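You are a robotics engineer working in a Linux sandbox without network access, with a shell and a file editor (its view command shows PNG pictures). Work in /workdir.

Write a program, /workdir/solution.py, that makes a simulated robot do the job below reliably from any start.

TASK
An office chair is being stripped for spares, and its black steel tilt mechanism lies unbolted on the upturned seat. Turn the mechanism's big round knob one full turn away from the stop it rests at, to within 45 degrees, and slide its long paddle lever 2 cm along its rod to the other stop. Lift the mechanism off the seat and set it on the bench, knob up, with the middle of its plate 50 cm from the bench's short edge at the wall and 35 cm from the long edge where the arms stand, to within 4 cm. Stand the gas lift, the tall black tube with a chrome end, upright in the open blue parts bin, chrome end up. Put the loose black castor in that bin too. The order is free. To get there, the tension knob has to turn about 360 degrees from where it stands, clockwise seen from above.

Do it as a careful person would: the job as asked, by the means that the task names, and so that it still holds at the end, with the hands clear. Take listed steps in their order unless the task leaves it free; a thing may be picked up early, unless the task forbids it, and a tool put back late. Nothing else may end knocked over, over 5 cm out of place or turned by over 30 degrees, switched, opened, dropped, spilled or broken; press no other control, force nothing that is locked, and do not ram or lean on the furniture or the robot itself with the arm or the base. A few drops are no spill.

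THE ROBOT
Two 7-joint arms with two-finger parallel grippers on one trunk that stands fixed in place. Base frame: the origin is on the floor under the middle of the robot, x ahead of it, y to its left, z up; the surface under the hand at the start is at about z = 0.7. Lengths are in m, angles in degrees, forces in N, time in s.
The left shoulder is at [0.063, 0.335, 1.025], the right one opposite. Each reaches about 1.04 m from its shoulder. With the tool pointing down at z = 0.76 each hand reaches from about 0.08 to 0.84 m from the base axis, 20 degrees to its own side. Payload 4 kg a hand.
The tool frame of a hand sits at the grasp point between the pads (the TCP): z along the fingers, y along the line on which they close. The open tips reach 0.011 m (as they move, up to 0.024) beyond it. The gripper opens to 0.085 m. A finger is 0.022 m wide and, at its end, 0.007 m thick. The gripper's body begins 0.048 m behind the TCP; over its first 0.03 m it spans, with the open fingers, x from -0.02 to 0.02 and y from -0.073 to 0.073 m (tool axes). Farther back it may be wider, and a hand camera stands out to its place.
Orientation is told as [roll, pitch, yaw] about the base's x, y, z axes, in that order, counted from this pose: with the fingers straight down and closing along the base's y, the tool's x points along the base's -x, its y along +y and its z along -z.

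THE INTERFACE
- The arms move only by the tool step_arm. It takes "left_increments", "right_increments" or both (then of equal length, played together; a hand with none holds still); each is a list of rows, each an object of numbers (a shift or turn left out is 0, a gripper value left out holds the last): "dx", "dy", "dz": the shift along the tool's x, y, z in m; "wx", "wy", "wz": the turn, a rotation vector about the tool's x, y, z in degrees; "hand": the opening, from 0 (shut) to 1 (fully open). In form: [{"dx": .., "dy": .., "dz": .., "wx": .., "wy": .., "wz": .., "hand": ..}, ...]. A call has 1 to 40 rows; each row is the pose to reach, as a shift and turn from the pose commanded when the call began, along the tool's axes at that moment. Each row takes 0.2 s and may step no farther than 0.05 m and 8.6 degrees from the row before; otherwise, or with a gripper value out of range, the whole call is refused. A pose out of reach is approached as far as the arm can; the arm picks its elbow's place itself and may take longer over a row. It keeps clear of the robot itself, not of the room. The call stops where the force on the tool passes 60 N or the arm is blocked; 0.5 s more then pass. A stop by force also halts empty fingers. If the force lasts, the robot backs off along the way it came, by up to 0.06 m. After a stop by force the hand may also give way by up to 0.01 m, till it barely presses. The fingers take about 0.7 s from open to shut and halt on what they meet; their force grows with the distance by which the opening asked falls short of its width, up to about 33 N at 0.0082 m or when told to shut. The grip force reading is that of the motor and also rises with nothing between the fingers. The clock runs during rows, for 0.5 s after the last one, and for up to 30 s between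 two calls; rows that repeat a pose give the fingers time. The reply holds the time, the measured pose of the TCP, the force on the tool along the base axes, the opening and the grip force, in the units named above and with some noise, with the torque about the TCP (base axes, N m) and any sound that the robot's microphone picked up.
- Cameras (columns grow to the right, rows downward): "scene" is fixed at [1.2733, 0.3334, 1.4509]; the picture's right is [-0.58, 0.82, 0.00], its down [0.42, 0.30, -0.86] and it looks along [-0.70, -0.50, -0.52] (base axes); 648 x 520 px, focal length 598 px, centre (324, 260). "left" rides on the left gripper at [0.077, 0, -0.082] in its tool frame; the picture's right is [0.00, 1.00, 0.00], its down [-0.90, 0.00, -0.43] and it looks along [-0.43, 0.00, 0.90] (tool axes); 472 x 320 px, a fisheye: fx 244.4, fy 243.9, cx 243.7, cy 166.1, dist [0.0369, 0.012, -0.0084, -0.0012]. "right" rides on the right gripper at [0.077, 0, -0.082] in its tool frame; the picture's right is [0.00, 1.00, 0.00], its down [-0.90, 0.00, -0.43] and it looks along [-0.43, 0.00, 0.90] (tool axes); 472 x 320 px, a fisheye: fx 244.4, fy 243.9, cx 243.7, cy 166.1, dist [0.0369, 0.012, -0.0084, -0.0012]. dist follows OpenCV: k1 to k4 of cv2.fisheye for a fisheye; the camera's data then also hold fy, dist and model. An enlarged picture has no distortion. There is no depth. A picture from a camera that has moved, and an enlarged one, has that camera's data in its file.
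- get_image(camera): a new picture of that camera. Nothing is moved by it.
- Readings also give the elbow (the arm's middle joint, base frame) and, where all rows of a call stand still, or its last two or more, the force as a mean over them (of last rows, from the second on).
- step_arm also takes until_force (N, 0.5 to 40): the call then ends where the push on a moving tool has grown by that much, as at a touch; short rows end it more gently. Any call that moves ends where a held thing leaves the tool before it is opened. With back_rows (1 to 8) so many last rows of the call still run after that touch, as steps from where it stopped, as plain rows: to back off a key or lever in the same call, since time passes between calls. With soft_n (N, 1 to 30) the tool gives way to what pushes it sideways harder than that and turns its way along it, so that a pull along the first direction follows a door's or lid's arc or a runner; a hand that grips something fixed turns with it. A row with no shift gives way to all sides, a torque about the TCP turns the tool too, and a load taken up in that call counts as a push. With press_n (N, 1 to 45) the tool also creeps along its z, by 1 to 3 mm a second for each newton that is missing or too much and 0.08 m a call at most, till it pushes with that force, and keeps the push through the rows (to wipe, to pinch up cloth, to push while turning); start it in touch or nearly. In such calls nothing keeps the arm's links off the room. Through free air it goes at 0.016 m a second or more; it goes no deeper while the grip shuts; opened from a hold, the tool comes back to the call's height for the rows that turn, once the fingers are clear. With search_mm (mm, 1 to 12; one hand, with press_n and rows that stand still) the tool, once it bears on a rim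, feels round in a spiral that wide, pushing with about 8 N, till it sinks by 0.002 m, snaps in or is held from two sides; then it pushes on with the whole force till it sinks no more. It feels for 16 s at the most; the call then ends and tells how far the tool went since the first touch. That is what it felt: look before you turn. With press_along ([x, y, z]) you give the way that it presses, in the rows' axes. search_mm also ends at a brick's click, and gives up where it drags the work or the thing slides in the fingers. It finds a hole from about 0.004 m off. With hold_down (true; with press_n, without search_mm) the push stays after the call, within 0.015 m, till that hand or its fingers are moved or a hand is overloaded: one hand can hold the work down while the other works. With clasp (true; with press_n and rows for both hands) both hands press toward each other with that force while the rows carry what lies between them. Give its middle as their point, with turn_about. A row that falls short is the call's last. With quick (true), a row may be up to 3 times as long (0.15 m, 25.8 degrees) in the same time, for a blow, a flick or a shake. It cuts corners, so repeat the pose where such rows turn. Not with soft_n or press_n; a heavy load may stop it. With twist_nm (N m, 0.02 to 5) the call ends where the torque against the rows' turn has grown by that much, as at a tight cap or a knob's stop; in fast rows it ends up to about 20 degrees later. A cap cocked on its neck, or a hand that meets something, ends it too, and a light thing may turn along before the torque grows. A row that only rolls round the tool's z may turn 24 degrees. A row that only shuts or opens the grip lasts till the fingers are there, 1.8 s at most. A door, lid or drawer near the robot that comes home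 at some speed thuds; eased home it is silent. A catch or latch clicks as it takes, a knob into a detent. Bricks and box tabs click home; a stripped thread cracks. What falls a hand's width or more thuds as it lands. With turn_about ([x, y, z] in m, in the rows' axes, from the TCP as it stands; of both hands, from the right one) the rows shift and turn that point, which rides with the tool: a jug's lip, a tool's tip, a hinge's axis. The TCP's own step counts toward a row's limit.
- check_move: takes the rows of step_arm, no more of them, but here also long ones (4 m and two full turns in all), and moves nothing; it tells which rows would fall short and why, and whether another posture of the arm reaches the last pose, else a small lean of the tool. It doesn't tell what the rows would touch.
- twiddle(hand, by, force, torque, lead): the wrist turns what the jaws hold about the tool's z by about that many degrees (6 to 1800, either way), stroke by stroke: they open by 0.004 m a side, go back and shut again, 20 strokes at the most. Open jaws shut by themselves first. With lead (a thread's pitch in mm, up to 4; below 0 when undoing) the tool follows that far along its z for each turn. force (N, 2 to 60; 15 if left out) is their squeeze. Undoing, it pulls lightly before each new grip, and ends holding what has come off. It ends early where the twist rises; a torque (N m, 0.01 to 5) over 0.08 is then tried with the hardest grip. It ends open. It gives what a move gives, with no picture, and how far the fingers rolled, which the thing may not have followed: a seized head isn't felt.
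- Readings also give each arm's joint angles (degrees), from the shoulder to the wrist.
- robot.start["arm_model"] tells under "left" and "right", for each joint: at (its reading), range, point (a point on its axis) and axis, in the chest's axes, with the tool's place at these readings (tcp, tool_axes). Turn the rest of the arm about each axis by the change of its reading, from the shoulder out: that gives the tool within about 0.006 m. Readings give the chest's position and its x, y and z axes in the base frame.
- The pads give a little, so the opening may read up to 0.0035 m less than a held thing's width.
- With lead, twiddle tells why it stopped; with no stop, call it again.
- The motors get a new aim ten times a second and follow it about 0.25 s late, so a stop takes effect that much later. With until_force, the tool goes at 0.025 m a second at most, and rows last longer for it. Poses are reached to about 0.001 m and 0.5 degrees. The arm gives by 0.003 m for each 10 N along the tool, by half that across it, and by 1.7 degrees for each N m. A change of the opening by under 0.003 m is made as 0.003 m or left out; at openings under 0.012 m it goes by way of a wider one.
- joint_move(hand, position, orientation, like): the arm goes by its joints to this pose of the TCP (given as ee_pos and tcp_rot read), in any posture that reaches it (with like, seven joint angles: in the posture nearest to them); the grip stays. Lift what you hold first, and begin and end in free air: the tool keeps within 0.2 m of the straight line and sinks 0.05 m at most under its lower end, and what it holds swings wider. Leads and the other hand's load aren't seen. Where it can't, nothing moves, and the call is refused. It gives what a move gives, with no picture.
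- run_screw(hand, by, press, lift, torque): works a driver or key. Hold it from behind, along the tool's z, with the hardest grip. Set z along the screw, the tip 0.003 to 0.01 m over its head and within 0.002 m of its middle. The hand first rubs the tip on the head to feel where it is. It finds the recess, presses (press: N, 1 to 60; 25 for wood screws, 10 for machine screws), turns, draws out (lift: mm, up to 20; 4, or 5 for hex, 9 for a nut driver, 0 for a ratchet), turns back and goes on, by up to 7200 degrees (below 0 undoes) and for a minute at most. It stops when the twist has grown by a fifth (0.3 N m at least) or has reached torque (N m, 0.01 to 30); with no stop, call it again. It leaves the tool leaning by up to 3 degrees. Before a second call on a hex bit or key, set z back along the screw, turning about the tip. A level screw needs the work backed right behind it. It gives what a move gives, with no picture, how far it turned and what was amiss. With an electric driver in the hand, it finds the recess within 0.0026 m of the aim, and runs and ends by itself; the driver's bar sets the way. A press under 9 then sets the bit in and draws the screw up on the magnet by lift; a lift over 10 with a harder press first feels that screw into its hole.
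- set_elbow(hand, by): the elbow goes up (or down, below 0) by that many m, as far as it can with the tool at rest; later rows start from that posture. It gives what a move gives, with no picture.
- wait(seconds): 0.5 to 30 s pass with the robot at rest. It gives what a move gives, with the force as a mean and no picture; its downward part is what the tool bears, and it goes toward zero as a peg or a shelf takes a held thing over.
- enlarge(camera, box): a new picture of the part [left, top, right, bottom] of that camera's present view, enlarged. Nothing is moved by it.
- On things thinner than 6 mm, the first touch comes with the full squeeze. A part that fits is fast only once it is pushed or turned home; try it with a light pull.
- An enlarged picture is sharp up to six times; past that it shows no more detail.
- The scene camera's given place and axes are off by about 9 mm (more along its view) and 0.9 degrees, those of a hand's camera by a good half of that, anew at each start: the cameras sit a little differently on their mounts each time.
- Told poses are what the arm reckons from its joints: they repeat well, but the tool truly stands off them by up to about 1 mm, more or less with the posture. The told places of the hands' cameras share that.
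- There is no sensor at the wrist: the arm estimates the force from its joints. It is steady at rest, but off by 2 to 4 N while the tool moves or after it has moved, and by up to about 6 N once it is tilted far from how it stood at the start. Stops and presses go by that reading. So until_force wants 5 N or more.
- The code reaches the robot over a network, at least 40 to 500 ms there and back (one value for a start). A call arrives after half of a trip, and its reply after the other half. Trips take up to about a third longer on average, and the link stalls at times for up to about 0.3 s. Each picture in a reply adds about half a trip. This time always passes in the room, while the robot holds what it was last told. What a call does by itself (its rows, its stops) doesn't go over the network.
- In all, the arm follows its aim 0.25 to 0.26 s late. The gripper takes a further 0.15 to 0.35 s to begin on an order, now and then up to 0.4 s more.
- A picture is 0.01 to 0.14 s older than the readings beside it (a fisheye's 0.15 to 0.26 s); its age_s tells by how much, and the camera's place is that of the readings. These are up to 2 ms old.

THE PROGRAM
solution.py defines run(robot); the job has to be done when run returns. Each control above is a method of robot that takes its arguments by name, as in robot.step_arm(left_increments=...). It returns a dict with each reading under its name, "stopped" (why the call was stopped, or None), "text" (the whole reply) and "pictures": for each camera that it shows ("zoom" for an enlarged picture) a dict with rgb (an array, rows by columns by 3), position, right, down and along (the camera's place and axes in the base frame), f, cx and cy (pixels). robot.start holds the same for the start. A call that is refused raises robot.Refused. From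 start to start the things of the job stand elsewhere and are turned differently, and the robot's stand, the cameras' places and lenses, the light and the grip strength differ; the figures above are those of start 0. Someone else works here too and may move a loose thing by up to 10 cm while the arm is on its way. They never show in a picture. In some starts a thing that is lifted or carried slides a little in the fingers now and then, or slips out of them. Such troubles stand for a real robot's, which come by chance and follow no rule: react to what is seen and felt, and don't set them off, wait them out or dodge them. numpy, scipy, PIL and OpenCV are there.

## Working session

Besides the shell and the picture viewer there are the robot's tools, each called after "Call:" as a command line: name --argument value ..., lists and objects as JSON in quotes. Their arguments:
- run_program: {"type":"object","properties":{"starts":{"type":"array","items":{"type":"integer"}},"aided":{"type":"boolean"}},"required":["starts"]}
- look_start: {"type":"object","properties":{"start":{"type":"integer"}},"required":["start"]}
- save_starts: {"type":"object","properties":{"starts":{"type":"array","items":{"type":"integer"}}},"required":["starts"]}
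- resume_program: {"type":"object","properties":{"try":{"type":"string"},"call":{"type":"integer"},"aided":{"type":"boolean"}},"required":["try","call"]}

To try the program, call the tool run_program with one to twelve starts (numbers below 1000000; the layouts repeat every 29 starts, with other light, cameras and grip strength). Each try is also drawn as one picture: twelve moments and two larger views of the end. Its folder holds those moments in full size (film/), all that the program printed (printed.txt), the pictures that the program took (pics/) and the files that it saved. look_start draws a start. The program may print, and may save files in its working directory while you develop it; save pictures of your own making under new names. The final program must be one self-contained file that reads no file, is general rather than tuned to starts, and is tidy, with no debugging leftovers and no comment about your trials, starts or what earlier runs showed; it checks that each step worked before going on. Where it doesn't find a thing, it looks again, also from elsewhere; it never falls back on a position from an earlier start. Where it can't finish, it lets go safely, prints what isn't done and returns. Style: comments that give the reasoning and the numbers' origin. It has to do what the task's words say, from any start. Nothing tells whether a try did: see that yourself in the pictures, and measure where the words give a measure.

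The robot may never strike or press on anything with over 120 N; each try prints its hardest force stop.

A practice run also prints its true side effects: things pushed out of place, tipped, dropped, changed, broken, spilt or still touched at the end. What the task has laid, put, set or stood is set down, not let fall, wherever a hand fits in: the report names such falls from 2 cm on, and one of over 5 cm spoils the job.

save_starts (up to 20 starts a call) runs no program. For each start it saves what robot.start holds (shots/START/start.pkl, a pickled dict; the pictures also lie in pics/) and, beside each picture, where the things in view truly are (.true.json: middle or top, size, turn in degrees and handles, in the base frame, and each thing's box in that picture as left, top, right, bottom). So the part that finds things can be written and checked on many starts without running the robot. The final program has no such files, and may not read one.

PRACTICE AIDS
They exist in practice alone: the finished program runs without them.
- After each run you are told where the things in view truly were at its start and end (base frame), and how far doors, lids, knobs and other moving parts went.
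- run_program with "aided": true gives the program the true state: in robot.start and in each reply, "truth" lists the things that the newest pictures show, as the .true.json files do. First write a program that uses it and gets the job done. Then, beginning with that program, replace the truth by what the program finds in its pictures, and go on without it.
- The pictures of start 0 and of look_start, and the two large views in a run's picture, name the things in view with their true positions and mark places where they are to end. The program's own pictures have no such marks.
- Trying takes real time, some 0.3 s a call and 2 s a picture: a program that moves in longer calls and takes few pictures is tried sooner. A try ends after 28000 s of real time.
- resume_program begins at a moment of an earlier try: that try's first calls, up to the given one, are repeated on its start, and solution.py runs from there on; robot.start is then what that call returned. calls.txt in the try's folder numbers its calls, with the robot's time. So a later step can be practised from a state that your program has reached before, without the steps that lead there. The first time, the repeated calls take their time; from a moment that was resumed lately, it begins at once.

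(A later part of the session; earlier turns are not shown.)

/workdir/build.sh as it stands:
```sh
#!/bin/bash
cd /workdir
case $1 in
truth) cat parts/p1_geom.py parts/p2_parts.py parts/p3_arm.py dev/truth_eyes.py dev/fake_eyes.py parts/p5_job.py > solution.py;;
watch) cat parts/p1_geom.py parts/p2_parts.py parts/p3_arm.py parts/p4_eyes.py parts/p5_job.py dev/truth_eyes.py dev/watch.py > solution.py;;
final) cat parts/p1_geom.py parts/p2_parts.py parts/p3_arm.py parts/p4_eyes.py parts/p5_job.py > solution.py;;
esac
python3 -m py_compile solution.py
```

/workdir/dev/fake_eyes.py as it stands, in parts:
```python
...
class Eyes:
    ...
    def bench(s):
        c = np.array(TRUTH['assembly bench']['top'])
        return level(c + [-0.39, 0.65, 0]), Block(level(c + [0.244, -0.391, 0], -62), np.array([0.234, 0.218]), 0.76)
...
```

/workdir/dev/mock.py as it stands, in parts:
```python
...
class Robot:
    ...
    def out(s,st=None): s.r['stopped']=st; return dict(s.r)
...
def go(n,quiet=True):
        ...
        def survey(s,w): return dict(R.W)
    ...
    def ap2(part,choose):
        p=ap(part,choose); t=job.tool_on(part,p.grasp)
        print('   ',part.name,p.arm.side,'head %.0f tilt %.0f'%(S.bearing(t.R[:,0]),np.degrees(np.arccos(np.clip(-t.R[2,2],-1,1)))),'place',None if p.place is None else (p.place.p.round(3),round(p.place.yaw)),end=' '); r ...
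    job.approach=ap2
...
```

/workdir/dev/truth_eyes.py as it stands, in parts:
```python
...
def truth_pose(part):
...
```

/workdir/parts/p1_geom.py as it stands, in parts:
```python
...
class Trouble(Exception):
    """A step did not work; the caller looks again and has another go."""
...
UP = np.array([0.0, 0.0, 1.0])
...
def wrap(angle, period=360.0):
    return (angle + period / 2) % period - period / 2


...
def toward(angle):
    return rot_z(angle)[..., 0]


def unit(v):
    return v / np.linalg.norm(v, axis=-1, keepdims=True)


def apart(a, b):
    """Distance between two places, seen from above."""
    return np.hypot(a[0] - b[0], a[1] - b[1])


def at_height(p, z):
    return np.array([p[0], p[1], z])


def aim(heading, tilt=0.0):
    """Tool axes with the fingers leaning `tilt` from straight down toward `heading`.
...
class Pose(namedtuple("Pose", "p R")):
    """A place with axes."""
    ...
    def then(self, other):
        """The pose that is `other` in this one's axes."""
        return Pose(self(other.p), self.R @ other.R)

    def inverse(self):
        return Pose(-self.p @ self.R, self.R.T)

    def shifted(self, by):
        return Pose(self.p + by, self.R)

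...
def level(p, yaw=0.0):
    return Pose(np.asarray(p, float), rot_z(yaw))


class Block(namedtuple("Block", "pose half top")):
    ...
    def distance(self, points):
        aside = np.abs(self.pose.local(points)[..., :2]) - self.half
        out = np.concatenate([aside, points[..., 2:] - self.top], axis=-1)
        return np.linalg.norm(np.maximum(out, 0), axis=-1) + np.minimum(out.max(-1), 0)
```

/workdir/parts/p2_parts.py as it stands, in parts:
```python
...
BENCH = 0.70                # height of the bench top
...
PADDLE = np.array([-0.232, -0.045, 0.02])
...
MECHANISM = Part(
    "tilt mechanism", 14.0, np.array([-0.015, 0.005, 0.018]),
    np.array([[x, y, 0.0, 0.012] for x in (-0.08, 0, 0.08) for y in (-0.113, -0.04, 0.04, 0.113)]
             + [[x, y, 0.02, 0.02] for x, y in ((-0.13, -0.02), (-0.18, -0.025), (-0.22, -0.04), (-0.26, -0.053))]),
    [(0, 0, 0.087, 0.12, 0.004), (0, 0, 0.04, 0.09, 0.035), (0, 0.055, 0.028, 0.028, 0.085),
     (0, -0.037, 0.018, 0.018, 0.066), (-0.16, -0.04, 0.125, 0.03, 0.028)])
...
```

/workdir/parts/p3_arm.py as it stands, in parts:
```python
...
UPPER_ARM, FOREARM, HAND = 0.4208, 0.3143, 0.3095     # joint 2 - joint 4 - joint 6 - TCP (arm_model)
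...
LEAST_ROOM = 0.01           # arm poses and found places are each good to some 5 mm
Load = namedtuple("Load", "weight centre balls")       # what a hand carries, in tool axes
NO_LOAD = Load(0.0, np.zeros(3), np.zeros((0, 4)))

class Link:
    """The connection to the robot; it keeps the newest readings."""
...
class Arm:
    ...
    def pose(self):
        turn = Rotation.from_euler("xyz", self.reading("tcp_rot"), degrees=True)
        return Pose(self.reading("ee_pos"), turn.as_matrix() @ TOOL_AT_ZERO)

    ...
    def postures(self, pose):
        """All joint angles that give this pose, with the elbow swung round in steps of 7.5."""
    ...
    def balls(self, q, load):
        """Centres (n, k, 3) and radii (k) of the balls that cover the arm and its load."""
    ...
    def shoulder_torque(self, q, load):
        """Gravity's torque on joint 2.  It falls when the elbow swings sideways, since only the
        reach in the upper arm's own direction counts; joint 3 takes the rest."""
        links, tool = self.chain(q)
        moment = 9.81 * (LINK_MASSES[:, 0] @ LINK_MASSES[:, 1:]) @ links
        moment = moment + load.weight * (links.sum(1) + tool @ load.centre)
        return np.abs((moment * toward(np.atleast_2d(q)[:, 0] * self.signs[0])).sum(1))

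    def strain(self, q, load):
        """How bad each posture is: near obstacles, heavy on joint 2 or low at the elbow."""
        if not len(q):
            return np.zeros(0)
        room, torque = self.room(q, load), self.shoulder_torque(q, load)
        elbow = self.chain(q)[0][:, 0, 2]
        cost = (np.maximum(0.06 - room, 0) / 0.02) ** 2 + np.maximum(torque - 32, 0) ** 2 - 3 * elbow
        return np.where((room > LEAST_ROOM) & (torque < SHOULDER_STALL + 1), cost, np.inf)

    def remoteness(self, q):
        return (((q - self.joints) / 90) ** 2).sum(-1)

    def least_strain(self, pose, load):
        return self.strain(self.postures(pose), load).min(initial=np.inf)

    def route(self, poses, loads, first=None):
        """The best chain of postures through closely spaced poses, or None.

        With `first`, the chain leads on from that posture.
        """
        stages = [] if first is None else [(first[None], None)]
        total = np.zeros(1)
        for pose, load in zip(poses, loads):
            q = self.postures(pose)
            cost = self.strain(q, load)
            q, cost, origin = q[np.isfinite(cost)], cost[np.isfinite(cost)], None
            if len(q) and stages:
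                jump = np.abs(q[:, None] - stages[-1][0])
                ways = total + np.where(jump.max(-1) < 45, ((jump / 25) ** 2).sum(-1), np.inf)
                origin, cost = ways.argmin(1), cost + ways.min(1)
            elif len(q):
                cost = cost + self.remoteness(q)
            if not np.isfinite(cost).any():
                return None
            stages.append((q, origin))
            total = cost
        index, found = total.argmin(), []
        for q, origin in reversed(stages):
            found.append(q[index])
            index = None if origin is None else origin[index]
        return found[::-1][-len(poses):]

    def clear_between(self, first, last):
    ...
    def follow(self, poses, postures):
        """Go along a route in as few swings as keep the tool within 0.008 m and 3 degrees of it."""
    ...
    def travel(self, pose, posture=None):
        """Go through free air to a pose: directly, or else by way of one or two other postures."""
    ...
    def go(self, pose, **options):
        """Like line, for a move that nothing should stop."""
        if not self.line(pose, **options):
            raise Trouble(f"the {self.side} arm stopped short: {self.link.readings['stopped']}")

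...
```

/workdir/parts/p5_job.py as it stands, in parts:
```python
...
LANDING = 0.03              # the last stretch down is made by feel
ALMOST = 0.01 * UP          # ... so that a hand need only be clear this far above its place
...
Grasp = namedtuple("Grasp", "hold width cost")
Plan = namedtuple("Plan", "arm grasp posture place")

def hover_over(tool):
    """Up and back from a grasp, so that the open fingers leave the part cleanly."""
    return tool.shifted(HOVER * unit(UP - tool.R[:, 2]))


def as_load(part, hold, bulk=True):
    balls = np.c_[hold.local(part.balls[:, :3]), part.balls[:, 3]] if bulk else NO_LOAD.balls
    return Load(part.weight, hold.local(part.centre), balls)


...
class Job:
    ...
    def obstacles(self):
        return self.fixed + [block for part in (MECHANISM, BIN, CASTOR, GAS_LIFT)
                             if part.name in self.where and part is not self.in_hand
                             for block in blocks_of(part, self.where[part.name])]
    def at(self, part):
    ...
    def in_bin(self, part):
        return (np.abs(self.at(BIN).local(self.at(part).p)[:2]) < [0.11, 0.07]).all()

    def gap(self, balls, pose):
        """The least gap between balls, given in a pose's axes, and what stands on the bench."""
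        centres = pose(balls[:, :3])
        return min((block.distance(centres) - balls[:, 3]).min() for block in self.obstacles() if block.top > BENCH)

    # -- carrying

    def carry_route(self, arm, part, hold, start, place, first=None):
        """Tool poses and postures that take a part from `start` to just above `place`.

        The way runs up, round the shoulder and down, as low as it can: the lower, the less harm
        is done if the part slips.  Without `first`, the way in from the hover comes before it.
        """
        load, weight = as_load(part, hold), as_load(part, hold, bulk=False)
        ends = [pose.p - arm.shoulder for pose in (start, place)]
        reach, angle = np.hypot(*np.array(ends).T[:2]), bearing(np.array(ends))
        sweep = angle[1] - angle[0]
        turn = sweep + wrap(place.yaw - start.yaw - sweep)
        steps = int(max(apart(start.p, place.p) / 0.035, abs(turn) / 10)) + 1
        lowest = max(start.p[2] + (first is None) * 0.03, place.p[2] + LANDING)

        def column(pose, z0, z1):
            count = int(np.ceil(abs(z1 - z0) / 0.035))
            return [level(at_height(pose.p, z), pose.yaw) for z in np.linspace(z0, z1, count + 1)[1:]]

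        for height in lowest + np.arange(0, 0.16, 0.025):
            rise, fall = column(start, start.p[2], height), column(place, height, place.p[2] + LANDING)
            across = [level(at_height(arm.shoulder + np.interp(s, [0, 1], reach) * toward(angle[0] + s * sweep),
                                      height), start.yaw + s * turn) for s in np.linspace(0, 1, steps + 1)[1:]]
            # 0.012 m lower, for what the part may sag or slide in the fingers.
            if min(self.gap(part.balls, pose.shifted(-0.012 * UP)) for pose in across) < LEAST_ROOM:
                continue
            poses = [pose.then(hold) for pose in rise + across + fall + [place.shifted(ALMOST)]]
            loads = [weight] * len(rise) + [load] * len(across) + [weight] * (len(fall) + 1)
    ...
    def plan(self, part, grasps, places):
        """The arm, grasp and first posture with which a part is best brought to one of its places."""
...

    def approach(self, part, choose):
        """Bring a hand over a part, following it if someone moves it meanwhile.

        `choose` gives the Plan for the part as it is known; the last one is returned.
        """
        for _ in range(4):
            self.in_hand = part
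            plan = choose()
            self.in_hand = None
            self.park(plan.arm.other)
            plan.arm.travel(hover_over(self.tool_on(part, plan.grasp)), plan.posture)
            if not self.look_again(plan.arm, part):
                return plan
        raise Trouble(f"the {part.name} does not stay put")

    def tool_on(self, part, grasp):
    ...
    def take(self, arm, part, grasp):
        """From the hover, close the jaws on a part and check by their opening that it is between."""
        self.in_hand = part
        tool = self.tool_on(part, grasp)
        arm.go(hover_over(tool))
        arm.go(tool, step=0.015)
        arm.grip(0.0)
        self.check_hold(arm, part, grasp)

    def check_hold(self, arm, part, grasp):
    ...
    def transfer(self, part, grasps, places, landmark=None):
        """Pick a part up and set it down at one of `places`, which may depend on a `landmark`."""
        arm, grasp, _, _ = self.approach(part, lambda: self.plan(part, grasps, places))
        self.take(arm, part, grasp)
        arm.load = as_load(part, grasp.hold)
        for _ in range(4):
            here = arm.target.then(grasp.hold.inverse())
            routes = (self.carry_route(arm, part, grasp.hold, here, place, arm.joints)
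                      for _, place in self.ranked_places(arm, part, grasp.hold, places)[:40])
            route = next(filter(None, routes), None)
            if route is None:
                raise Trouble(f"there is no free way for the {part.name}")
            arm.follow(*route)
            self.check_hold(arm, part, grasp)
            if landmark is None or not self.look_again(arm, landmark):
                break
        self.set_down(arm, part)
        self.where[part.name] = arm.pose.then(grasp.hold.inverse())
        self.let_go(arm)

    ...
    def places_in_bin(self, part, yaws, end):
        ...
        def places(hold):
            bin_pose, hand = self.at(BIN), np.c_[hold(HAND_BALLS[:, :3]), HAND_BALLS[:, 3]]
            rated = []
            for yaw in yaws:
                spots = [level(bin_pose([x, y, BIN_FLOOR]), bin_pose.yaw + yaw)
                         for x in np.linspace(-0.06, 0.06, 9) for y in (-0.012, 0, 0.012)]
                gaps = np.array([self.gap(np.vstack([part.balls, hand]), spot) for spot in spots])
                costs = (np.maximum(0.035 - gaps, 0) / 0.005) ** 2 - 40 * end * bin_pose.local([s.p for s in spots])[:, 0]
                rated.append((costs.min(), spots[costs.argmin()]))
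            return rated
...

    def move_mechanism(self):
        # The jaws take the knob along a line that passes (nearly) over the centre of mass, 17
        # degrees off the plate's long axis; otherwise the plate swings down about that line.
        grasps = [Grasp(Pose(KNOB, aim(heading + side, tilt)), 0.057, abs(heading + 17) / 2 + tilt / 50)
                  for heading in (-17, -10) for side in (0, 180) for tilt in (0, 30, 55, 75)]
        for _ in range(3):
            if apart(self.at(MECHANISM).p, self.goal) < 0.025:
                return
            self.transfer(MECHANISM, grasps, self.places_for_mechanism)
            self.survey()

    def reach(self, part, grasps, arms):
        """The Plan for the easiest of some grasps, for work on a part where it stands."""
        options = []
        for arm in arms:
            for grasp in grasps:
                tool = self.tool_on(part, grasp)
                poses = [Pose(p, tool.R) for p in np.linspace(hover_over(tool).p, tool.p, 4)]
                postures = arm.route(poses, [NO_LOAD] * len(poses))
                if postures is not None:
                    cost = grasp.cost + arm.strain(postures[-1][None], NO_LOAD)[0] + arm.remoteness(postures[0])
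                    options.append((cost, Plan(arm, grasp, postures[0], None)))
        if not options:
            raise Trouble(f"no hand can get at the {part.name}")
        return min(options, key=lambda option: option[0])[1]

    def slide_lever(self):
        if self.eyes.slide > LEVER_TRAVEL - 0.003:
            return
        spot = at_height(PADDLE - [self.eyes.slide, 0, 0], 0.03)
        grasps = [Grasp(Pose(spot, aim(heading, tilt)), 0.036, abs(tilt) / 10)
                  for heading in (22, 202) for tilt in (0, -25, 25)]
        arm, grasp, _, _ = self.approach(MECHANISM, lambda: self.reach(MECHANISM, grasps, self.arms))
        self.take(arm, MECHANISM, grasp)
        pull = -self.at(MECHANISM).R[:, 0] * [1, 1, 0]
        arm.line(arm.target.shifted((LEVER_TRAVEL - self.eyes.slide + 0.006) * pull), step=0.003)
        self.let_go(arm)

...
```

```bash
cd /workdir; python3 - <<'E'
s=open('/workdir/parts/p3_arm.py').read()
s=s.replace('''        """The best chain of postures through closely spaced poses, or None.

        With `first`, the chain leads on from that posture.
        """
        stages = [] if first is None else [(first[None], None)]
''','''        """The best Route through closely spaced poses, or None; `first` is a posture to lead on from."""
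        stages = [] if first is None else [(first[None], [-np.inf], None)]
''')
s=s.replace('''            cost = self.strain(q, load)
            q, cost, origin = q[np.isfinite(cost)], cost[np.isfinite(cost)], None
''','''            strain = self.strain(q, load)
            q, strain = q[np.isfinite(strain)], strain[np.isfinite(strain)]
            cost, origin = strain, None
''')
s=s.replace("stages.append((q, origin))","stages.append((q, strain, origin))")
s=s.replace('''        index, found = total.argmin(), []
        for q, origin in reversed(stages):
            found.append(q[index])
            index = None if origin is None else origin[index]
        return found[::-1][-len(poses):]
''','''        index, postures, worst = total.argmin(), [], -np.inf
        for q, strain, origin in reversed(stages):
            postures.append(q[index])
            worst = max(worst, strain[index])
            index = None if origin is None else origin[index]
        return Route(poses, postures[::-1][-len(poses):], worst)
''')
s=s.replace('''NO_LOAD = Load(''','''Route = namedtuple("Route", "poses postures cost")     # cost: that of its most strained posture
NO_LOAD = Load(''')
s=s.replace("np.maximum(torque - 32, 0) ** 2 - 3 * elbow","np.maximum(torque - 32, 0) ** 2 + 3 * (UPPER_ARM - elbow)")
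s=s.replace("[-np.inf], None)]","[0.0], None)]").replace("total.argmin(), [], -np.inf","total.argmin(), [], 0.0")
open('/workdir/parts/p3_arm.py','w').write(s)

s=open('/workdir/parts/p5_job.py').read()
old=s[s.index("        for height in lowest + np.arange"):s.index("    def approach(")]
new='''        best = None
        for extra in np.arange(0, 0.16, 0.025):
            height, penalty = lowest + extra, 60 * extra
            if penalty >= (best.cost if best else bound):
                break
            rise, fall = column(start, start.p[2], height), column(place, height, place.p[2] + LANDING)
            across = [level(at_height(arm.shoulder + np.interp(s, [0, 1], reach) * toward(angle[0] + s * sweep),
                                      height), start.yaw + s * turn) for s in np.linspace(0, 1, steps + 1)[1:]]
            # 0.015 m lower, for what the part may sag or slide in the fingers.
            if self.gaps(part.balls, [pose.shifted(-0.015 * UP) for pose in across]).min() < LEAST_ROOM:
                continue
            poses = [pose.then(hold) for pose in rise + across + fall + [place.shifted(ALMOST)]]
            loads = [weight] * len(rise) + [load] * len(across) + [weight] * (len(fall) + 1)
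            if first is None:
                poses, loads = way_in(start.then(hold)) + poses, [NO_LOAD] * 4 + loads
            route = arm.route(poses, loads, first)
            if route and route.cost + penalty < (best.cost if best else bound):
                best = Route(route.poses[:-1], route.postures[:-1], route.cost + penalty)
        return best

    def plan_carry(self, part, start, picks, places, held=False):
        """The best Plan among some picks (arm, grasp) and the places (cost, pose) that go with a hold.

        The strain at a way's two ends is quick to find and bounds its cost, so that only the
        promising ways need be worked out.
        """
        def strain(arm, grasp, pose):
            return arm.least_strain(pose.then(grasp.hold), as_load(part, grasp.hold, bulk=False))

        rated = [(strain(arm, grasp, start.shifted(ALMOST)), arm, grasp) for arm, grasp in picks]
        options = []
        for at_start, arm, grasp in sorted(rated, key=lambda pick: pick[0] + pick[2].cost)[:10]:
            for cost, place in places(grasp.hold) if np.isfinite(at_start) else []:
                cost += grasp.cost + abs(wrap(place.yaw - start.yaw)) / 90
                options.append((cost + max(at_start, strain(arm, grasp, place.shifted(ALMOST))), cost, arm, grasp, place))
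        best, least = None, np.inf
        for count, (bound, cost, arm, grasp, place) in enumerate(sorted(options, key=lambda option: option[0])):
            if bound >= least or count > (25 if best else 150):
                break
            route = self.carry_route(arm, part, grasp.hold, start, place, arm.joints if held else None, least - cost)
            if route:
                best, least = Plan(arm, grasp, route), cost + route.cost
        if best is None:
            raise Trouble(f"there is no free way to carry the {part.name}")
        return best

'''
s=s.replace(old,new)
s=s.replace("def carry_route(self, arm, part, hold, start, place, first=None):\n        \"\"\"Tool poses and postures that take a part from `start` to just above `place`.","def carry_route(self, arm, part, hold, start, place, first, bound):\n        \"\"\"The Route that takes a part from `start` to just above `place`, if it costs under `bound`.")
s=s.replace("lowest = max(start.p[2] + (first is None) * 0.03, place.p[2] + LANDING)","lowest = max(self.at(part).p[2], place.p[2]) + LANDING")
s=s.replace('Plan = namedtuple("Plan", "arm grasp posture place")','Plan = namedtuple("Plan", "arm grasp route")')
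s=s.replace('''def as_load(''','''def way_in(tool):
    return [Pose(p, tool.R) for p in np.linspace(hover_over(tool).p, tool.p, 4)]


def as_load(''')
old=s[s.index("    def gap(self"):s.index("    # -- carrying")]
new='''    def gaps(self, balls, poses):
        """For each pose: the least gap between balls, given in its axes, and what stands on the bench."""
        centres = np.array([pose(balls[:, :3]) for pose in poses])
        return np.min([(block.distance(centres) - balls[:, 3]).min(1)
                       for block in self.obstacles() if block.top > BENCH], 0)

'''
s=s.replace(old,new)
s=s.replace("plan.arm.travel(hover_over(self.tool_on(part, plan.grasp)), plan.posture)","plan.arm.travel(plan.route.poses[0], plan.route.postures[0])")
old=s[s.index("        arm, grasp, _, _ = self.approach(part, lambda: self.plan(part"):s.index("            self.check_hold(arm, part, grasp)\n            if landmark")]
new='''        picks = [(arm, grasp) for arm in self.arms for grasp in grasps]
        arm, grasp, _ = self.approach(part, lambda: self.plan_carry(part, self.at(part), picks, places))
        self.take(arm, part, grasp)
        arm.load = as_load(part, grasp.hold)
        for _ in range(4):
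            here = arm.target.then(grasp.hold.inverse())
            arm.follow(*self.plan_carry(part, here, [(arm, grasp)], places, held=True).route[:2])
'''
s=s.replace(old,new)
s=s.replace("gaps = np.array([self.gap(np.vstack([part.balls, hand]), spot) for spot in spots])","gaps = self.gaps(np.vstack([part.balls, hand + [*ALMOST, 0]]), spots)")
old=s[s.index("        rated = []\n        for short in"):s.index("    def move_mechanism")]
new='''        rated, now = [], self.at(MECHANISM)
        for short in (0.0, 0.08, 0.14, 0.2):
            spot = self.goal + short * unit(at_height(self.right.shoulder - self.goal, 0))
            places = [level(spot, yaw) for yaw in range(-30, 91, 15)]
            for place, gap in zip(places, self.gaps(MECHANISM.balls, places)):
                final = self.mechanism_placed(place)
                if gap > 0.025 and (final or now.p[2] > BENCH + 0.02):
                    rated.append(((not final) * 6 + 10 * short + (max(0.06 - gap, 0) / 0.02) ** 2, place))
        return rated

    def mechanism_placed(self, pose):
        """At the goal, and with room for a hand at the paddle: a ball of its size stands in for it."""
        held, self.in_hand = self.in_hand, MECHANISM
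        room = self.gaps(np.array([[*PADDLE[:2] - [0.01, 0], 0.1, 0.065]]), [pose])[0]
        self.in_hand = held
        return apart(pose.p, self.goal) < 0.022 and room > LEAST_ROOM

'''
s=s.replace(old,new)
s=s.replace("if apart(self.at(MECHANISM).p, self.goal) < 0.025:","if self.mechanism_placed(self.at(MECHANISM)):")
old=s[s.index("                tool = self.tool_on(part, grasp)\n                poses"):s.index("        if not options:")]
new='''                route = arm.route(way_in(self.tool_on(part, grasp)), [NO_LOAD] * 4)
                if route:
                    options.append((grasp.cost + route.cost + arm.remoteness(route.postures[0]), Plan(arm, grasp, route)))
'''
s=s.replace(old,new)
s=s.replace("arm, grasp, _, _ = self.approach(MECHANISM","arm, grasp, _ = self.approach(MECHANISM")
s=s.replace("for heading in (-17, -10) for side","for heading in (-17, -13, -9) for side")
s=s.replace("arm.go(tool, step=0.015)","arm.go(tool, step=0.005, until_force=15)")
open('/workdir/parts/p5_job.py','w').write(s)
s=open('/workdir/dev/mock.py').read()
s=s.replace(",'place',None if p.place is None else (p.place.p.round(3),round(p.place.yaw)),end=' ')",",'to',p.route.poses[-1].then(p.grasp.hold.inverse()).p[:2].round(3),round(p.route.poses[-1].then(p.grasp.hold.inverse()).yaw),'cost %.1f'%p.route.cost,end=' ')")
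open('/workdir/dev/mock.py','w').write(s)
E
./build.sh truth; (python3 dev/mock.py 2 6 15 4 19 0 > /tmp/a.txt 2>&1 & python3 dev/mock.py 13 18 24 26 23 27 > /tmp/b.txt 2>&1; wait); cat /tmp/a.txt /tmp/b.txt | cut -c1-250
```

```text
START 2
    castor right head 110 tilt 14 to [ 0.43  -0.123] 152 cost 11.1 | zmax 0.906 torque 26.1 room 0.026 t 8 cpu 4.6
    tilt mechanism right head -17 tilt 75 to [0.648 0.35 ] 60 cost 25.1 | zmax 0.878 torque 36.7 room 0.028 t 14 cpu 7.0
    tilt mechanism right head -98 tilt 0 to [0.648 0.35 ] 60 cost 5.5  cpu 0.1
    tilt mechanism left head 180 tilt 0 to [0.648 0.35 ] 60 cost 0.5  cpu 0.1
    gas lift right head -20 tilt 55 to [ 0.497 -0.159] -8 cost 9.3 | zmax 1.170 torque 18.9 room 0.067 t 10 cpu 5.0
   sim t 173
START 6
    castor left head -70 tilt 14 to [ 0.392 -0.069] -130 cost 8.2 | zmax 0.856 torque 20.5 room 0.026 t 10 cpu 4.4
    tilt mechanism right head -17 tilt 55 to [0.548 0.3  ] 90 cost 4.2 | zmax 0.878 torque 33.1 room 0.048 t 12 cpu 1.6
    tilt mechanism left head 112 tilt 0 to [0.548 0.3  ] 90 cost 5.3  cpu 0.1
    tilt mechanism left head -150 tilt 0 to [0.548 0.3  ] 90 cost 0.6  cpu 0.1
    gas lift right head 80 tilt 55 to [ 0.368 -0.144] 10 cost 9.2 | zmax 1.170 torque 13.6 room 0.079 t 10 cpu 3.1
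   sim t 170
START 15
    castor right head 110 tilt 14 to [ 0.362 -0.012] -161 cost 11.4 | zmax 0.906 torque 23.3 room 0.026 t 7 cpu 4.0
    tilt mechanism right head -17 tilt 55 to [0.501 0.285] 90 cost 4.7 | zmax 0.878 torque 32.3 room 0.055 t 12    tilt mechanism left head -107 tilt 0 to [0.548 0.35 ] 90 cost 2.4 | zmax 0.819 torque 24.6 room 0.078 t 7 cpu 3.8
    tilt mechanism left head -68 tilt 0 to [0.548 0.35 ] 90 cost 5.2  cpu 0.1
    tilt mechanism left head 150 tilt 0 to [0.548 0.35 ] 90 cost 0.5  cpu 0.1
    gas lift right head 100 tilt 55 to [0.437 0.002] -1 cost 9.3 | zmax 1.170 torque 21.0 room 0.076 t 10 cpu 3.9
   sim t 184
START 4
    castor right head 110 tilt 14 to [ 0.387 -0.251] 172 cost 11.1 | zmax 0.906 torque 24.7 room 0.026 t 10 cpu 4.8
    tilt mechanism right head -13 tilt 75 to [0.648 0.3  ] 60 cost 12.0 | zmax 0.878 torque 35.3 room 0.024 t 7 cpu 11.5
    tilt mechanism right head -113 tilt 0 to [0.648 0.3  ] 45 cost 5.3  cpu 0.1
    tilt mechanism left head 165 tilt 0 to [0.648 0.3  ] 45 cost 0.6  cpu 0.1
    gas lift right head -60 tilt 55 to [ 0.458 -0.285] -8 cost 9.3 | zmax 1.170 torque 18.2 room 0.086 t 10 cpu 4.3
   sim t 161
START 19
    castor right head 110 tilt 14 to [ 0.473 -0.24 ] 88 cost 11.0 | zmax 0.906 torque 24.8 room 0.030 t 9 cpu 4.8
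    tilt mechanism right head -13 tilt 75 to [0.648 0.3  ] 60 cost 12.0 | zmax 0.878 torque 35.3 room 0.024 t 7 cpu 10.3
    tilt mechanism right head -113 tilt 0 to [0.648 0.3  ] 45 cost 5.3  cpu 0.1
    tilt mechanism left head 165 tilt 0 to [0.648 0.3  ] 45 cost 0.6  cpu 0.2
    gas lift right head -40 tilt 55 to [ 0.453 -0.164] 8 cost 9.2 | zmax 1.170 torque 12.7 room 0.062 t 10 cpu 4.1
   sim t 159
START 0
    castor right head 110 tilt 14 to [ 0.36  -0.144] -174 cost 11.1 | zmax 0.906 torque 23.2 room 0.026 t 10 cpu 4.5
    tilt mechanism right head -17 tilt 75 to [0.598 0.3  ] 75 cost 4.6 | zmax 0.878 torque 33.2 room 0.038 t 12 cpu 1.7
    tilt mechanism right head -83 tilt 0 to [0.598 0.3  ] 75 cost 5.4  cpu 0.1
    tilt mechanism left head 165 tilt 0 to [0.598 0.3  ] 75 cost 0.5  cpu 0.2
    gas lift right head 60 tilt 55 to [ 0.434 -0.136] 6 cost 9.3 | zmax 1.170 torque 16.2 room 0.061 t 13 cpu 3.6
   sim t 167
START 13
    castor left head -70 tilt 14 to [ 0.342 -0.006] 169 cost 11.1 | zmax 0.906 torque 17.0 room 0.026 t 8 cpu 4.6
    tilt mechanism right head -9 tilt 55 to [0.551 0.336] 75 cost 18.4 | zmax 0.878 torque 36.0 room 0.029 t 14    tilt mechanism left head 58 tilt 0 to [0.598 0.4  ] 75 cost 2.5 | zmax 0.819 torque 27.8 room 0.079 t 7 cpu 8.1
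    tilt mechanism left head 97 tilt 0 to [0.598 0.4  ] 75 cost 5.2  cpu 0.1
    tilt mechanism left head -135 tilt 0 to [0.598 0.4  ] 75 cost 0.8  cpu 0.1
    gas lift right head 80 tilt 55 to [0.395 0.052] 9 cost 9.3 | zmax 1.170 torque 19.0 room 0.098 t 12 cpu 5.4
   sim t 200
START 18
    castor left head -70 tilt 14 to [ 0.286 -0.009] -148 cost 11.1 | zmax 0.906 torque 15.7 room 0.026 t 13 cpu 4.2
    tilt mechanism left head -17 tilt 75 to [0.548 0.4  ] 0 cost 11.3 | zmax 0.878 torque 34.9 room 0.059 t 15 cpu 5.9
    tilt mechanism left head 172 tilt 0 to [0.548 0.4  ] -30 cost 5.1  cpu 0.1
    tilt mechanism left head -120 tilt 0 to [0.548 0.4  ] -30 cost 0.6  cpu 0.2
    gas lift left head -100 tilt 55 to [0.286 0.07 ] -8 cost 8.3 | zmax 1.145 torque 19.3 room 0.054 t 8 cpu 5.8
   sim t 159
START 24
    castor left head -70 tilt 14 to [ 0.436 -0.022] 161 cost 11.5 | zmax 0.906 torque 20.4 room 0.028 t 8 cpu 3.0
    tilt mechanism right head -17 tilt 55 to [0.598 0.35 ] 75 cost 21.0 | zmax 0.878 torque 36.2 room 0.045 t 14 cpu 5.2
    tilt mechanism left head -83 tilt 25 to [0.598 0.35 ] 75 cost 5.2  cpu 0.1
    tilt mechanism left head 165 tilt 0 to [0.598 0.35 ] 75 cost 0.5  cpu 0.1
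    gas lift right head 80 tilt 55 to [0.365 0.003] 1 cost 9.3 | zmax 1.170 torque 16.6 room 0.062 t 12 cpu 4.2
   sim t 166
START 26
    castor left head -70 tilt 14 to [ 0.306 -0.043] -143 cost 11.1 | zmax 0.906 torque 17.1 room 0.026 t 13 cpu 4.6
    tilt mechanism left head -17 tilt 75 to [0.548 0.4  ] 0 cost 11.3 | zmax 0.878 torque 34.9 room 0.050 t 17 cpu 9.5
    tilt mechanism left head -158 tilt 25 to [0.548 0.4  ] 0 cost 5.1  cpu 0.0
    tilt mechanism left head -120 tilt 0 to [0.548 0.4  ] 0 cost 0.5  cpu 0.2
    gas lift right head 100 tilt 55 to [0.299 0.035] -3 cost 9.3 | zmax 1.170 torque 18.0 room 0.070 t 12 cpu 2.4
   sim t 163
START 23
    castor right head 110 tilt 14 to [ 0.438 -0.228] 172 cost 11.0 | zmax 0.906 torque 24.7 room 0.030 t 8 cpu 4.1
    tilt mechanism right head -13 tilt 75 to [0.648 0.3  ] 60 cost 12.0 | zmax 0.878 torque 35.3 room 0.024 t 7 cpu 11.3
    tilt mechanism right head -113 tilt 0 to [0.648 0.3  ] 45 cost 5.3  cpu 0.1
    tilt mechanism left head 165 tilt 0 to [0.648 0.3  ] 45 cost 0.6  cpu 0.2
    gas lift right head -40 tilt 55 to [ 0.36  -0.241] -8 cost 9.3 | zmax 1.170 torque 18.5 room 0.075 t 12 cpu 4.2
   sim t 156
START 27
    castor right head 110 tilt 14 to [ 0.422 -0.143] 89 cost 11.0 | zmax 0.906 torque 26.2 room 0.030 t 10 cpu 4.2
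    tilt mechanism right head -17 tilt 75 to [0.551 0.336] 75 cost 8.9 | zmax 0.878 torque 34.4 room 0.026 t 14    tilt mechanism left head -122 tilt 0 to [0.598 0.4  ] 75 cost 2.5 | zmax 0.819 torque 27.7 room 0.079 t 7 cpu 7.9
    tilt mechanism right head -83 tilt 0 to [0.598 0.4  ] 75 cost 5.7  cpu 0.1
    tilt mechanism left head 165 tilt 0 to [0.598 0.4  ] 75 cost 0.6  cpu 0.2
    gas lift right head 80 tilt 55 to [ 0.4   -0.068] 9 cost 9.2 | zmax 1.170 torque 19.9 room 0.087 t 10 cpu 3.8
   sim t 191
```

```bash
cd /workdir; cat > dev/t1.py <<'E'
import sys; sys.path.insert(0,'/workdir/dev')
from mock import *
S.Link.call=S._call
for n in map(int,sys.argv[1:]):
    R=Robot(n); job=S.Job(R); R.job=job
    W={p.name:S.truth_pose(p) for p in (S.MECHANISM,S.BIN,S.GAS_LIFT)}; R.W=W
    job.eyes.survey=lambda w:dict(W)
    job.survey(); job.in_hand=S.MECHANISM
    print('START',n,job.at(S.BIN).p,job.at(S.BIN).yaw,job.at(S.GAS_LIFT).p)
    for arm in job.arms:
      for h in (-17,-13,-9,-5):
        for t in (45,55,65,75,82):
            g=S.Grasp(S.Pose(S.KNOB,S.aim(h,t)),.057,0); ld=S.as_load(S.MECHANISM,g.hold,False)
            q=arm.postures(job.at(S.MECHANISM).shifted(S.ALMOST).then(g.hold))
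            if not len(q): continue
            tq=arm.shoulder_torque(q,ld); rm=arm.room(q,ld); st=arm.strain(q,ld)
            if not np.isfinite(st).any(): continue
            try:
                p=job.plan_carry(S.MECHANISM,job.at(S.MECHANISM),[(arm,g)],job.places_for_mechanism); Q=np.array(p.route.postures)[4:]; e=p.route.poses[-1].then(g.hold.inverse())
                r='cost %.1f to %s %d tq %s room %s'%(p.route.cost,e.p[:2],e.yaw,arm.shoulder_torque(Q,ld)[::3].round(1),arm.room(Q,ld)[::3])
            except S.Trouble: r='none'
            print(arm.side,h,t,'free min %.1f best %.1f room %.3f'%(tq.min(),tq[st.argmin()],rm[st.argmin()]),r)
E
(python3 dev/t1.py 2 > /tmp/a.txt 2>&1 & python3 dev/t1.py 24 13 > /tmp/b.txt 2>&1; wait); cat /tmp/a.txt /tmp/b.txt | cut -c1-220
```

```text
START 2 [ 0.438 -0.141  0.7  ] 151.86865763593894 [ 0.574 -0.327  0.7  ]
right -17 75 free min 36.8 best 36.8 room 0.056 cost 25.1 to [0.648 0.35 ] 59 tq [36.7 36.3 36.  35.7 35.7 35.7 35.8 35.8] room [0.068 0.089 0.097 0.11  0.086 0.059 0.028 0.036]
right -17 82 free min 36.4 best 36.6 room 0.042 cost 23.3 to [0.648 0.35 ] 59 tq [36.5 36.2 35.7 35.3 35.2 35.2 35.4 35.4] room [0.055 0.091 0.084 0.074 0.085 0.056 0.026 0.034]
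right -13 75 free min 36.2 best 36.2 room 0.053 cost 26.1 to [0.648 0.35 ] 59 tq [36.7 36.3 35.7 35.6 35.6 35.8 36.1 36. ] room [0.078 0.105 0.093 0.103 0.091 0.065 0.037 0.044]
right -13 82 free min 35.8 best 36.0 room 0.037 cost 20.0 to [0.648 0.35 ] 59 tq [36.1 35.8 35.4 35.2 35.2 35.3 35.6 35.6] room [0.058 0.085 0.08  0.078 0.087 0.062 0.034 0.041]
right -9 65 free min 36.9 best 36.9 room 0.060 cost 26.5 to [0.596 0.289] 29 tq [36.9 36.4 35.8 35.3 34.7 34.4 35.1 35.2] room [0.078 0.105 0.105 0.111 0.073 0.038 0.018 0.015]
right -9 75 free min 35.8 best 35.8 room 0.051 cost 22.6 to [0.648 0.35 ] 59 tq [35.8 35.6 35.5 35.6 35.8 36.  36.4 36.3] room [0.064 0.084 0.089 0.097 0.096 0.072 0.046 0.05 ]
right -9 82 free min 35.4 best 35.6 room 0.030 cost 19.4 to [0.648 0.35 ] 59 tq [35.5 35.3 35.1 35.2 35.3 35.6 35.9 35.9] room [0.044 0.071 0.063 0.07  0.077 0.071 0.044 0.048]
right -5 65 free min 36.6 best 36.6 room 0.060 cost 24.5 to [0.596 0.289] 29 tq [36.7 36.2 35.6 35.  34.4 34.1 35.3 35.4] room [0.078 0.105 0.105 0.111 0.073 0.038 0.031 0.026]
right -5 75 free min 35.6 best 35.6 room 0.047 cost 15.6 to [0.596 0.289] 29 tq [35.5 35.1 34.5 33.9 33.3 32.8 34.8 34.9] room [0.061 0.083 0.093 0.1   0.063 0.02  0.024 0.02 ]
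right -5 82 free min 35.1 best 35.2 room 0.016 cost 22.8 to [0.648 0.35 ] 59 tq [35.3 35.1 35.1 35.3 35.5 35.9 36.4 36.4] room [0.032 0.055 0.059 0.051 0.068 0.079 0.055 0.059]
START 24 [ 0.426 -0.006  0.7  ] -19.38451567935783 [ 0.378 -0.407  0.7  ]
right -17 55 free min 35.3 best 35.3 room 0.060 cost 21.0 to [0.598 0.35 ] 75 tq [35.3 35.  34.8 34.8 35.  35.5 36.1 36.1] room [0.078 0.105 0.105 0.115 0.089 0.067 0.046 0.046]
right -17 65 free min 33.8 best 33.8 room 0.060 cost 13.5 to [0.598 0.35 ] 75 tq [33.8 33.4 33.2 33.3 33.6 34.1 34.9 34.8] room [0.077 0.105 0.105 0.097 0.073 0.053 0.031 0.034]
right -17 75 free min 32.7 best 32.8 room 0.052 cost 20.7 to [0.598 0.35 ] 59 tq [32.8 33.3 33.3 32.7 32.8 33.  34.  34.9 35.1] room [0.066 0.138 0.124 0.103 0.073 0.044 0.023 0.014 0.014]
right -17 82 free min 32.3 best 32.4 room 0.021 cost 21.3 to [0.598 0.35 ] 59 tq [33.2 32.8 32.7 32.7 32.9 33.1 33.8 34.8 34.9] room [0.033 0.102 0.092 0.091 0.075 0.046 0.021 0.013 0.012]
right -13 45 free min 36.9 best 36.9 room 0.060 none
right -13 55 free min 34.9 best 34.9 room 0.060 cost 24.1 to [0.598 0.35 ] 75 tq [34.9 34.7 34.7 34.8 35.2 35.8 36.6 36.5] room [0.078 0.105 0.105 0.119 0.095 0.074 0.056 0.056]
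right -13 65 free min 33.4 best 33.4 room 0.060 cost 16.2 to [0.598 0.35 ] 75 tq [33.4 33.2 33.1 33.4 33.8 34.5 35.4 35.3] room [0.077 0.105 0.105 0.102 0.081 0.061 0.043 0.045]
right -13 75 free min 32.3 best 32.4 room 0.060 cost 19.4 to [0.511 0.24 ] 14 tq [32.4 32.6 32.8 32.3 32.  32.9 34.1 34.5] room [0.075 0.144 0.12  0.097 0.057 0.034 0.021 0.011]
right -13 82 free min 31.8 best 32.1 room 0.035 cost 19.9 to [0.511 0.24 ] 14 tq [32.8 32.8 32.2 32.2 31.9 32.9 34.1 35.2] room [0.046 0.109 0.089 0.094 0.055 0.033 0.019 0.026]
right -9 45 free min 36.6 best 36.6 room 0.060 none
right -9 55 free min 34.6 best 34.6 room 0.060 cost 16.3 to [0.511 0.24 ] 14 tq [34.7 34.6 33.8 33.2 32.6 32.6 33.6 34.5] room [0.076 0.155 0.148 0.101 0.055 0.019 0.026 0.028]
right -9 65 free min 33.1 best 33.1 room 0.060 cost 20.1 to [0.598 0.35 ] 75 tq [33.1 33.  33.2 33.6 34.2 35.  36.  35.9] room [0.077 0.105 0.105 0.1   0.089 0.071 0.055 0.05 ]
right -9 75 free min 31.9 best 32.1 room 0.057 cost 16.8 to [0.511 0.24 ] 14 tq [32.1 32.  31.6 32.3 31.9 32.2 34.1 34.6] room [0.07  0.137 0.12  0.105 0.063 0.03  0.036 0.025]
right -9 82 free min 31.4 best 32.2 room 0.030 cost 17.1 to [0.511 0.24 ] 14 tq [32.5 32.5 31.8 32.3 31.9 32.2 34.2 34.6] room [0.04  0.106 0.09  0.093 0.062 0.029 0.033 0.024]
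right -5 45 free min 36.5 best 36.5 room 0.060 none
right -5 55 free min 34.5 best 34.5 room 0.060 cost 14.5 to [0.511 0.24 ] 14 tq [34.5 34.5 33.6 32.8 32.3 32.4 33.6 34. ] room [0.076 0.155 0.147 0.108 0.062 0.024 0.039 0.026]
right -5 65 free min 32.9 best 32.9 room 0.060 cost 14.3 to [0.511 0.24 ] 14 tq [33.1 32.9 32.4 32.  31.4 32.  33.7 34.2] room [0.076 0.155 0.141 0.104 0.06  0.036 0.044 0.031]
right -5 75 free min 31.8 best 32.3 room 0.053 cost 14.8 to [0.511 0.24 ] 14 tq [32.  32.  31.1 30.6 31.4 32.3 33.6 34.1] room [0.064 0.139 0.122 0.082 0.062 0.043 0.035 0.024]
right -5 82 free min 31.2 best 32.0 room 0.020 cost 15.2 to [0.511 0.24 ] 14 tq [32.4 32.4 32.  31.9 32.1 32.4 33.7 34.1] room [0.033 0.102 0.092 0.09  0.074 0.042 0.033 0.023]
START 13 [0.349 0.012 0.7  ] -150.75117366345305 [ 0.432 -0.377  0.7  ]
right -17 55 free min 36.8 best 36.8 room 0.060 cost 26.3 to [0.551 0.336] 75 tq [36.8 35.9 34.8 34.  33.5 33.6 33.9 34.1] room [0.077 0.105 0.105 0.093 0.064 0.043 0.024 0.022]
right -17 65 free min 35.4 best 35.4 room 0.060 cost 14.2 to [0.551 0.336] 75 tq [35.4 34.4 33.2 32.5 32.4 33.  33.6 33.9] room [0.077 0.105 0.105 0.076 0.053 0.04  0.029 0.026]
right -17 75 free min 34.4 best 34.5 room 0.051 cost 32.4 to [0.598 0.4  ] 59 tq [34.4 34.4 34.7 35.  35.5 36.  36.9 36.8] room [0.059 0.082 0.082 0.081 0.061 0.033 0.012 0.016]
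right -17 82 free min 34.1 best 34.5 room 0.026 cost 29.2 to [0.598 0.4  ] 59 tq [34.2 34.  34.3 34.9 35.4 35.6 36.5 36.5] room [0.034 0.05  0.048 0.05  0.045 0.03  0.014 0.019]
right -13 55 free min 36.3 best 36.3 room 0.060 cost 21.5 to [0.551 0.336] 90 tq [36.3 35.3 34.2 33.8 33.9 34.4 35.2 35.1] room [0.077 0.105 0.105 0.104 0.085 0.071 0.061 0.058]
right -13 65 free min 34.8 best 34.8 room 0.060 none
right -13 75 free min 33.8 best 33.9 room 0.051 cost 31.0 to [0.598 0.4  ] 59 tq [33.7 33.9 34.3 34.7 35.3 35.9 36.7 36.8] room [0.058 0.082 0.082 0.081 0.064 0.038 0.013 0.021]
right -13 82 free min 33.4 best 33.9 room 0.024 cost 27.7 to [0.598 0.4  ] 59 tq [34.1 33.8 34.2 34.4 34.8 35.5 36.4 36.4] room [0.042 0.058 0.054 0.048 0.042 0.035 0.013 0.019]
right -9 55 free min 35.9 best 35.9 room 0.060 cost 18.4 to [0.551 0.336] 75 tq [36.  35.3 34.5 34.1 33.9 34.  34.2 34.2] room [0.077 0.105 0.105 0.102 0.076 0.054 0.03  0.032]
right -9 65 free min 34.4 best 34.4 room 0.060 cost 18.9 to [0.551 0.336] 90 tq [34.4 33.5 32.8 32.8 33.2 34.1 35.2 35. ] room [0.077 0.105 0.105 0.098 0.084 0.075 0.069 0.03 ]
right -9 75 free min 33.3 best 33.4 room 0.051 cost 31.1 to [0.598 0.4  ] 59 tq [33.6 33.5 34.  34.6 35.3 36.  36.9 36.9] room [0.073 0.08  0.081 0.081 0.068 0.044 0.019 0.028]
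right -9 82 free min 32.8 best 33.4 room 0.025 cost 27.9 to [0.598 0.4  ] 59 tq [33.7 33.5 33.7 34.2 34.8 35.6 36.4 36.5] room [0.043 0.056 0.05  0.046 0.042 0.041 0.017 0.021]
right -5 55 free min 35.6 best 35.6 room 0.060 cost 16.3 to [0.551 0.336] 75 tq [35.7 35.1 34.5 34.2 34.2 34.4 34.7 34.7] room [0.078 0.105 0.105 0.109 0.084 0.063 0.042 0.042]
right -5 65 free min 34.1 best 34.1 room 0.060 cost 26.7 to [0.551 0.336] 90 tq [34.1 33.7 33.1 33.1 33.6 34.7 34.1 31.9] room [0.077 0.13  0.13  0.113 0.1   0.099 0.129 0.053]
right -5 75 free min 33.0 best 33.1 room 0.052 cost 36.2 to [0.598 0.4  ] 59 tq [33.3 33.3 33.9 34.6 35.4 36.2 37.2 37.2] room [0.076 0.079 0.08  0.08  0.074 0.052 0.028 0.022]
right -5 82 free min 32.5 best 33.1 room 0.028 cost 29.5 to [0.515 0.287] 14 tq [33.5 33.1 32.7 32.8 32.7 33.7 35.6 36.1] room [0.047 0.114 0.097 0.086 0.048 0.024 0.024 0.016]
```

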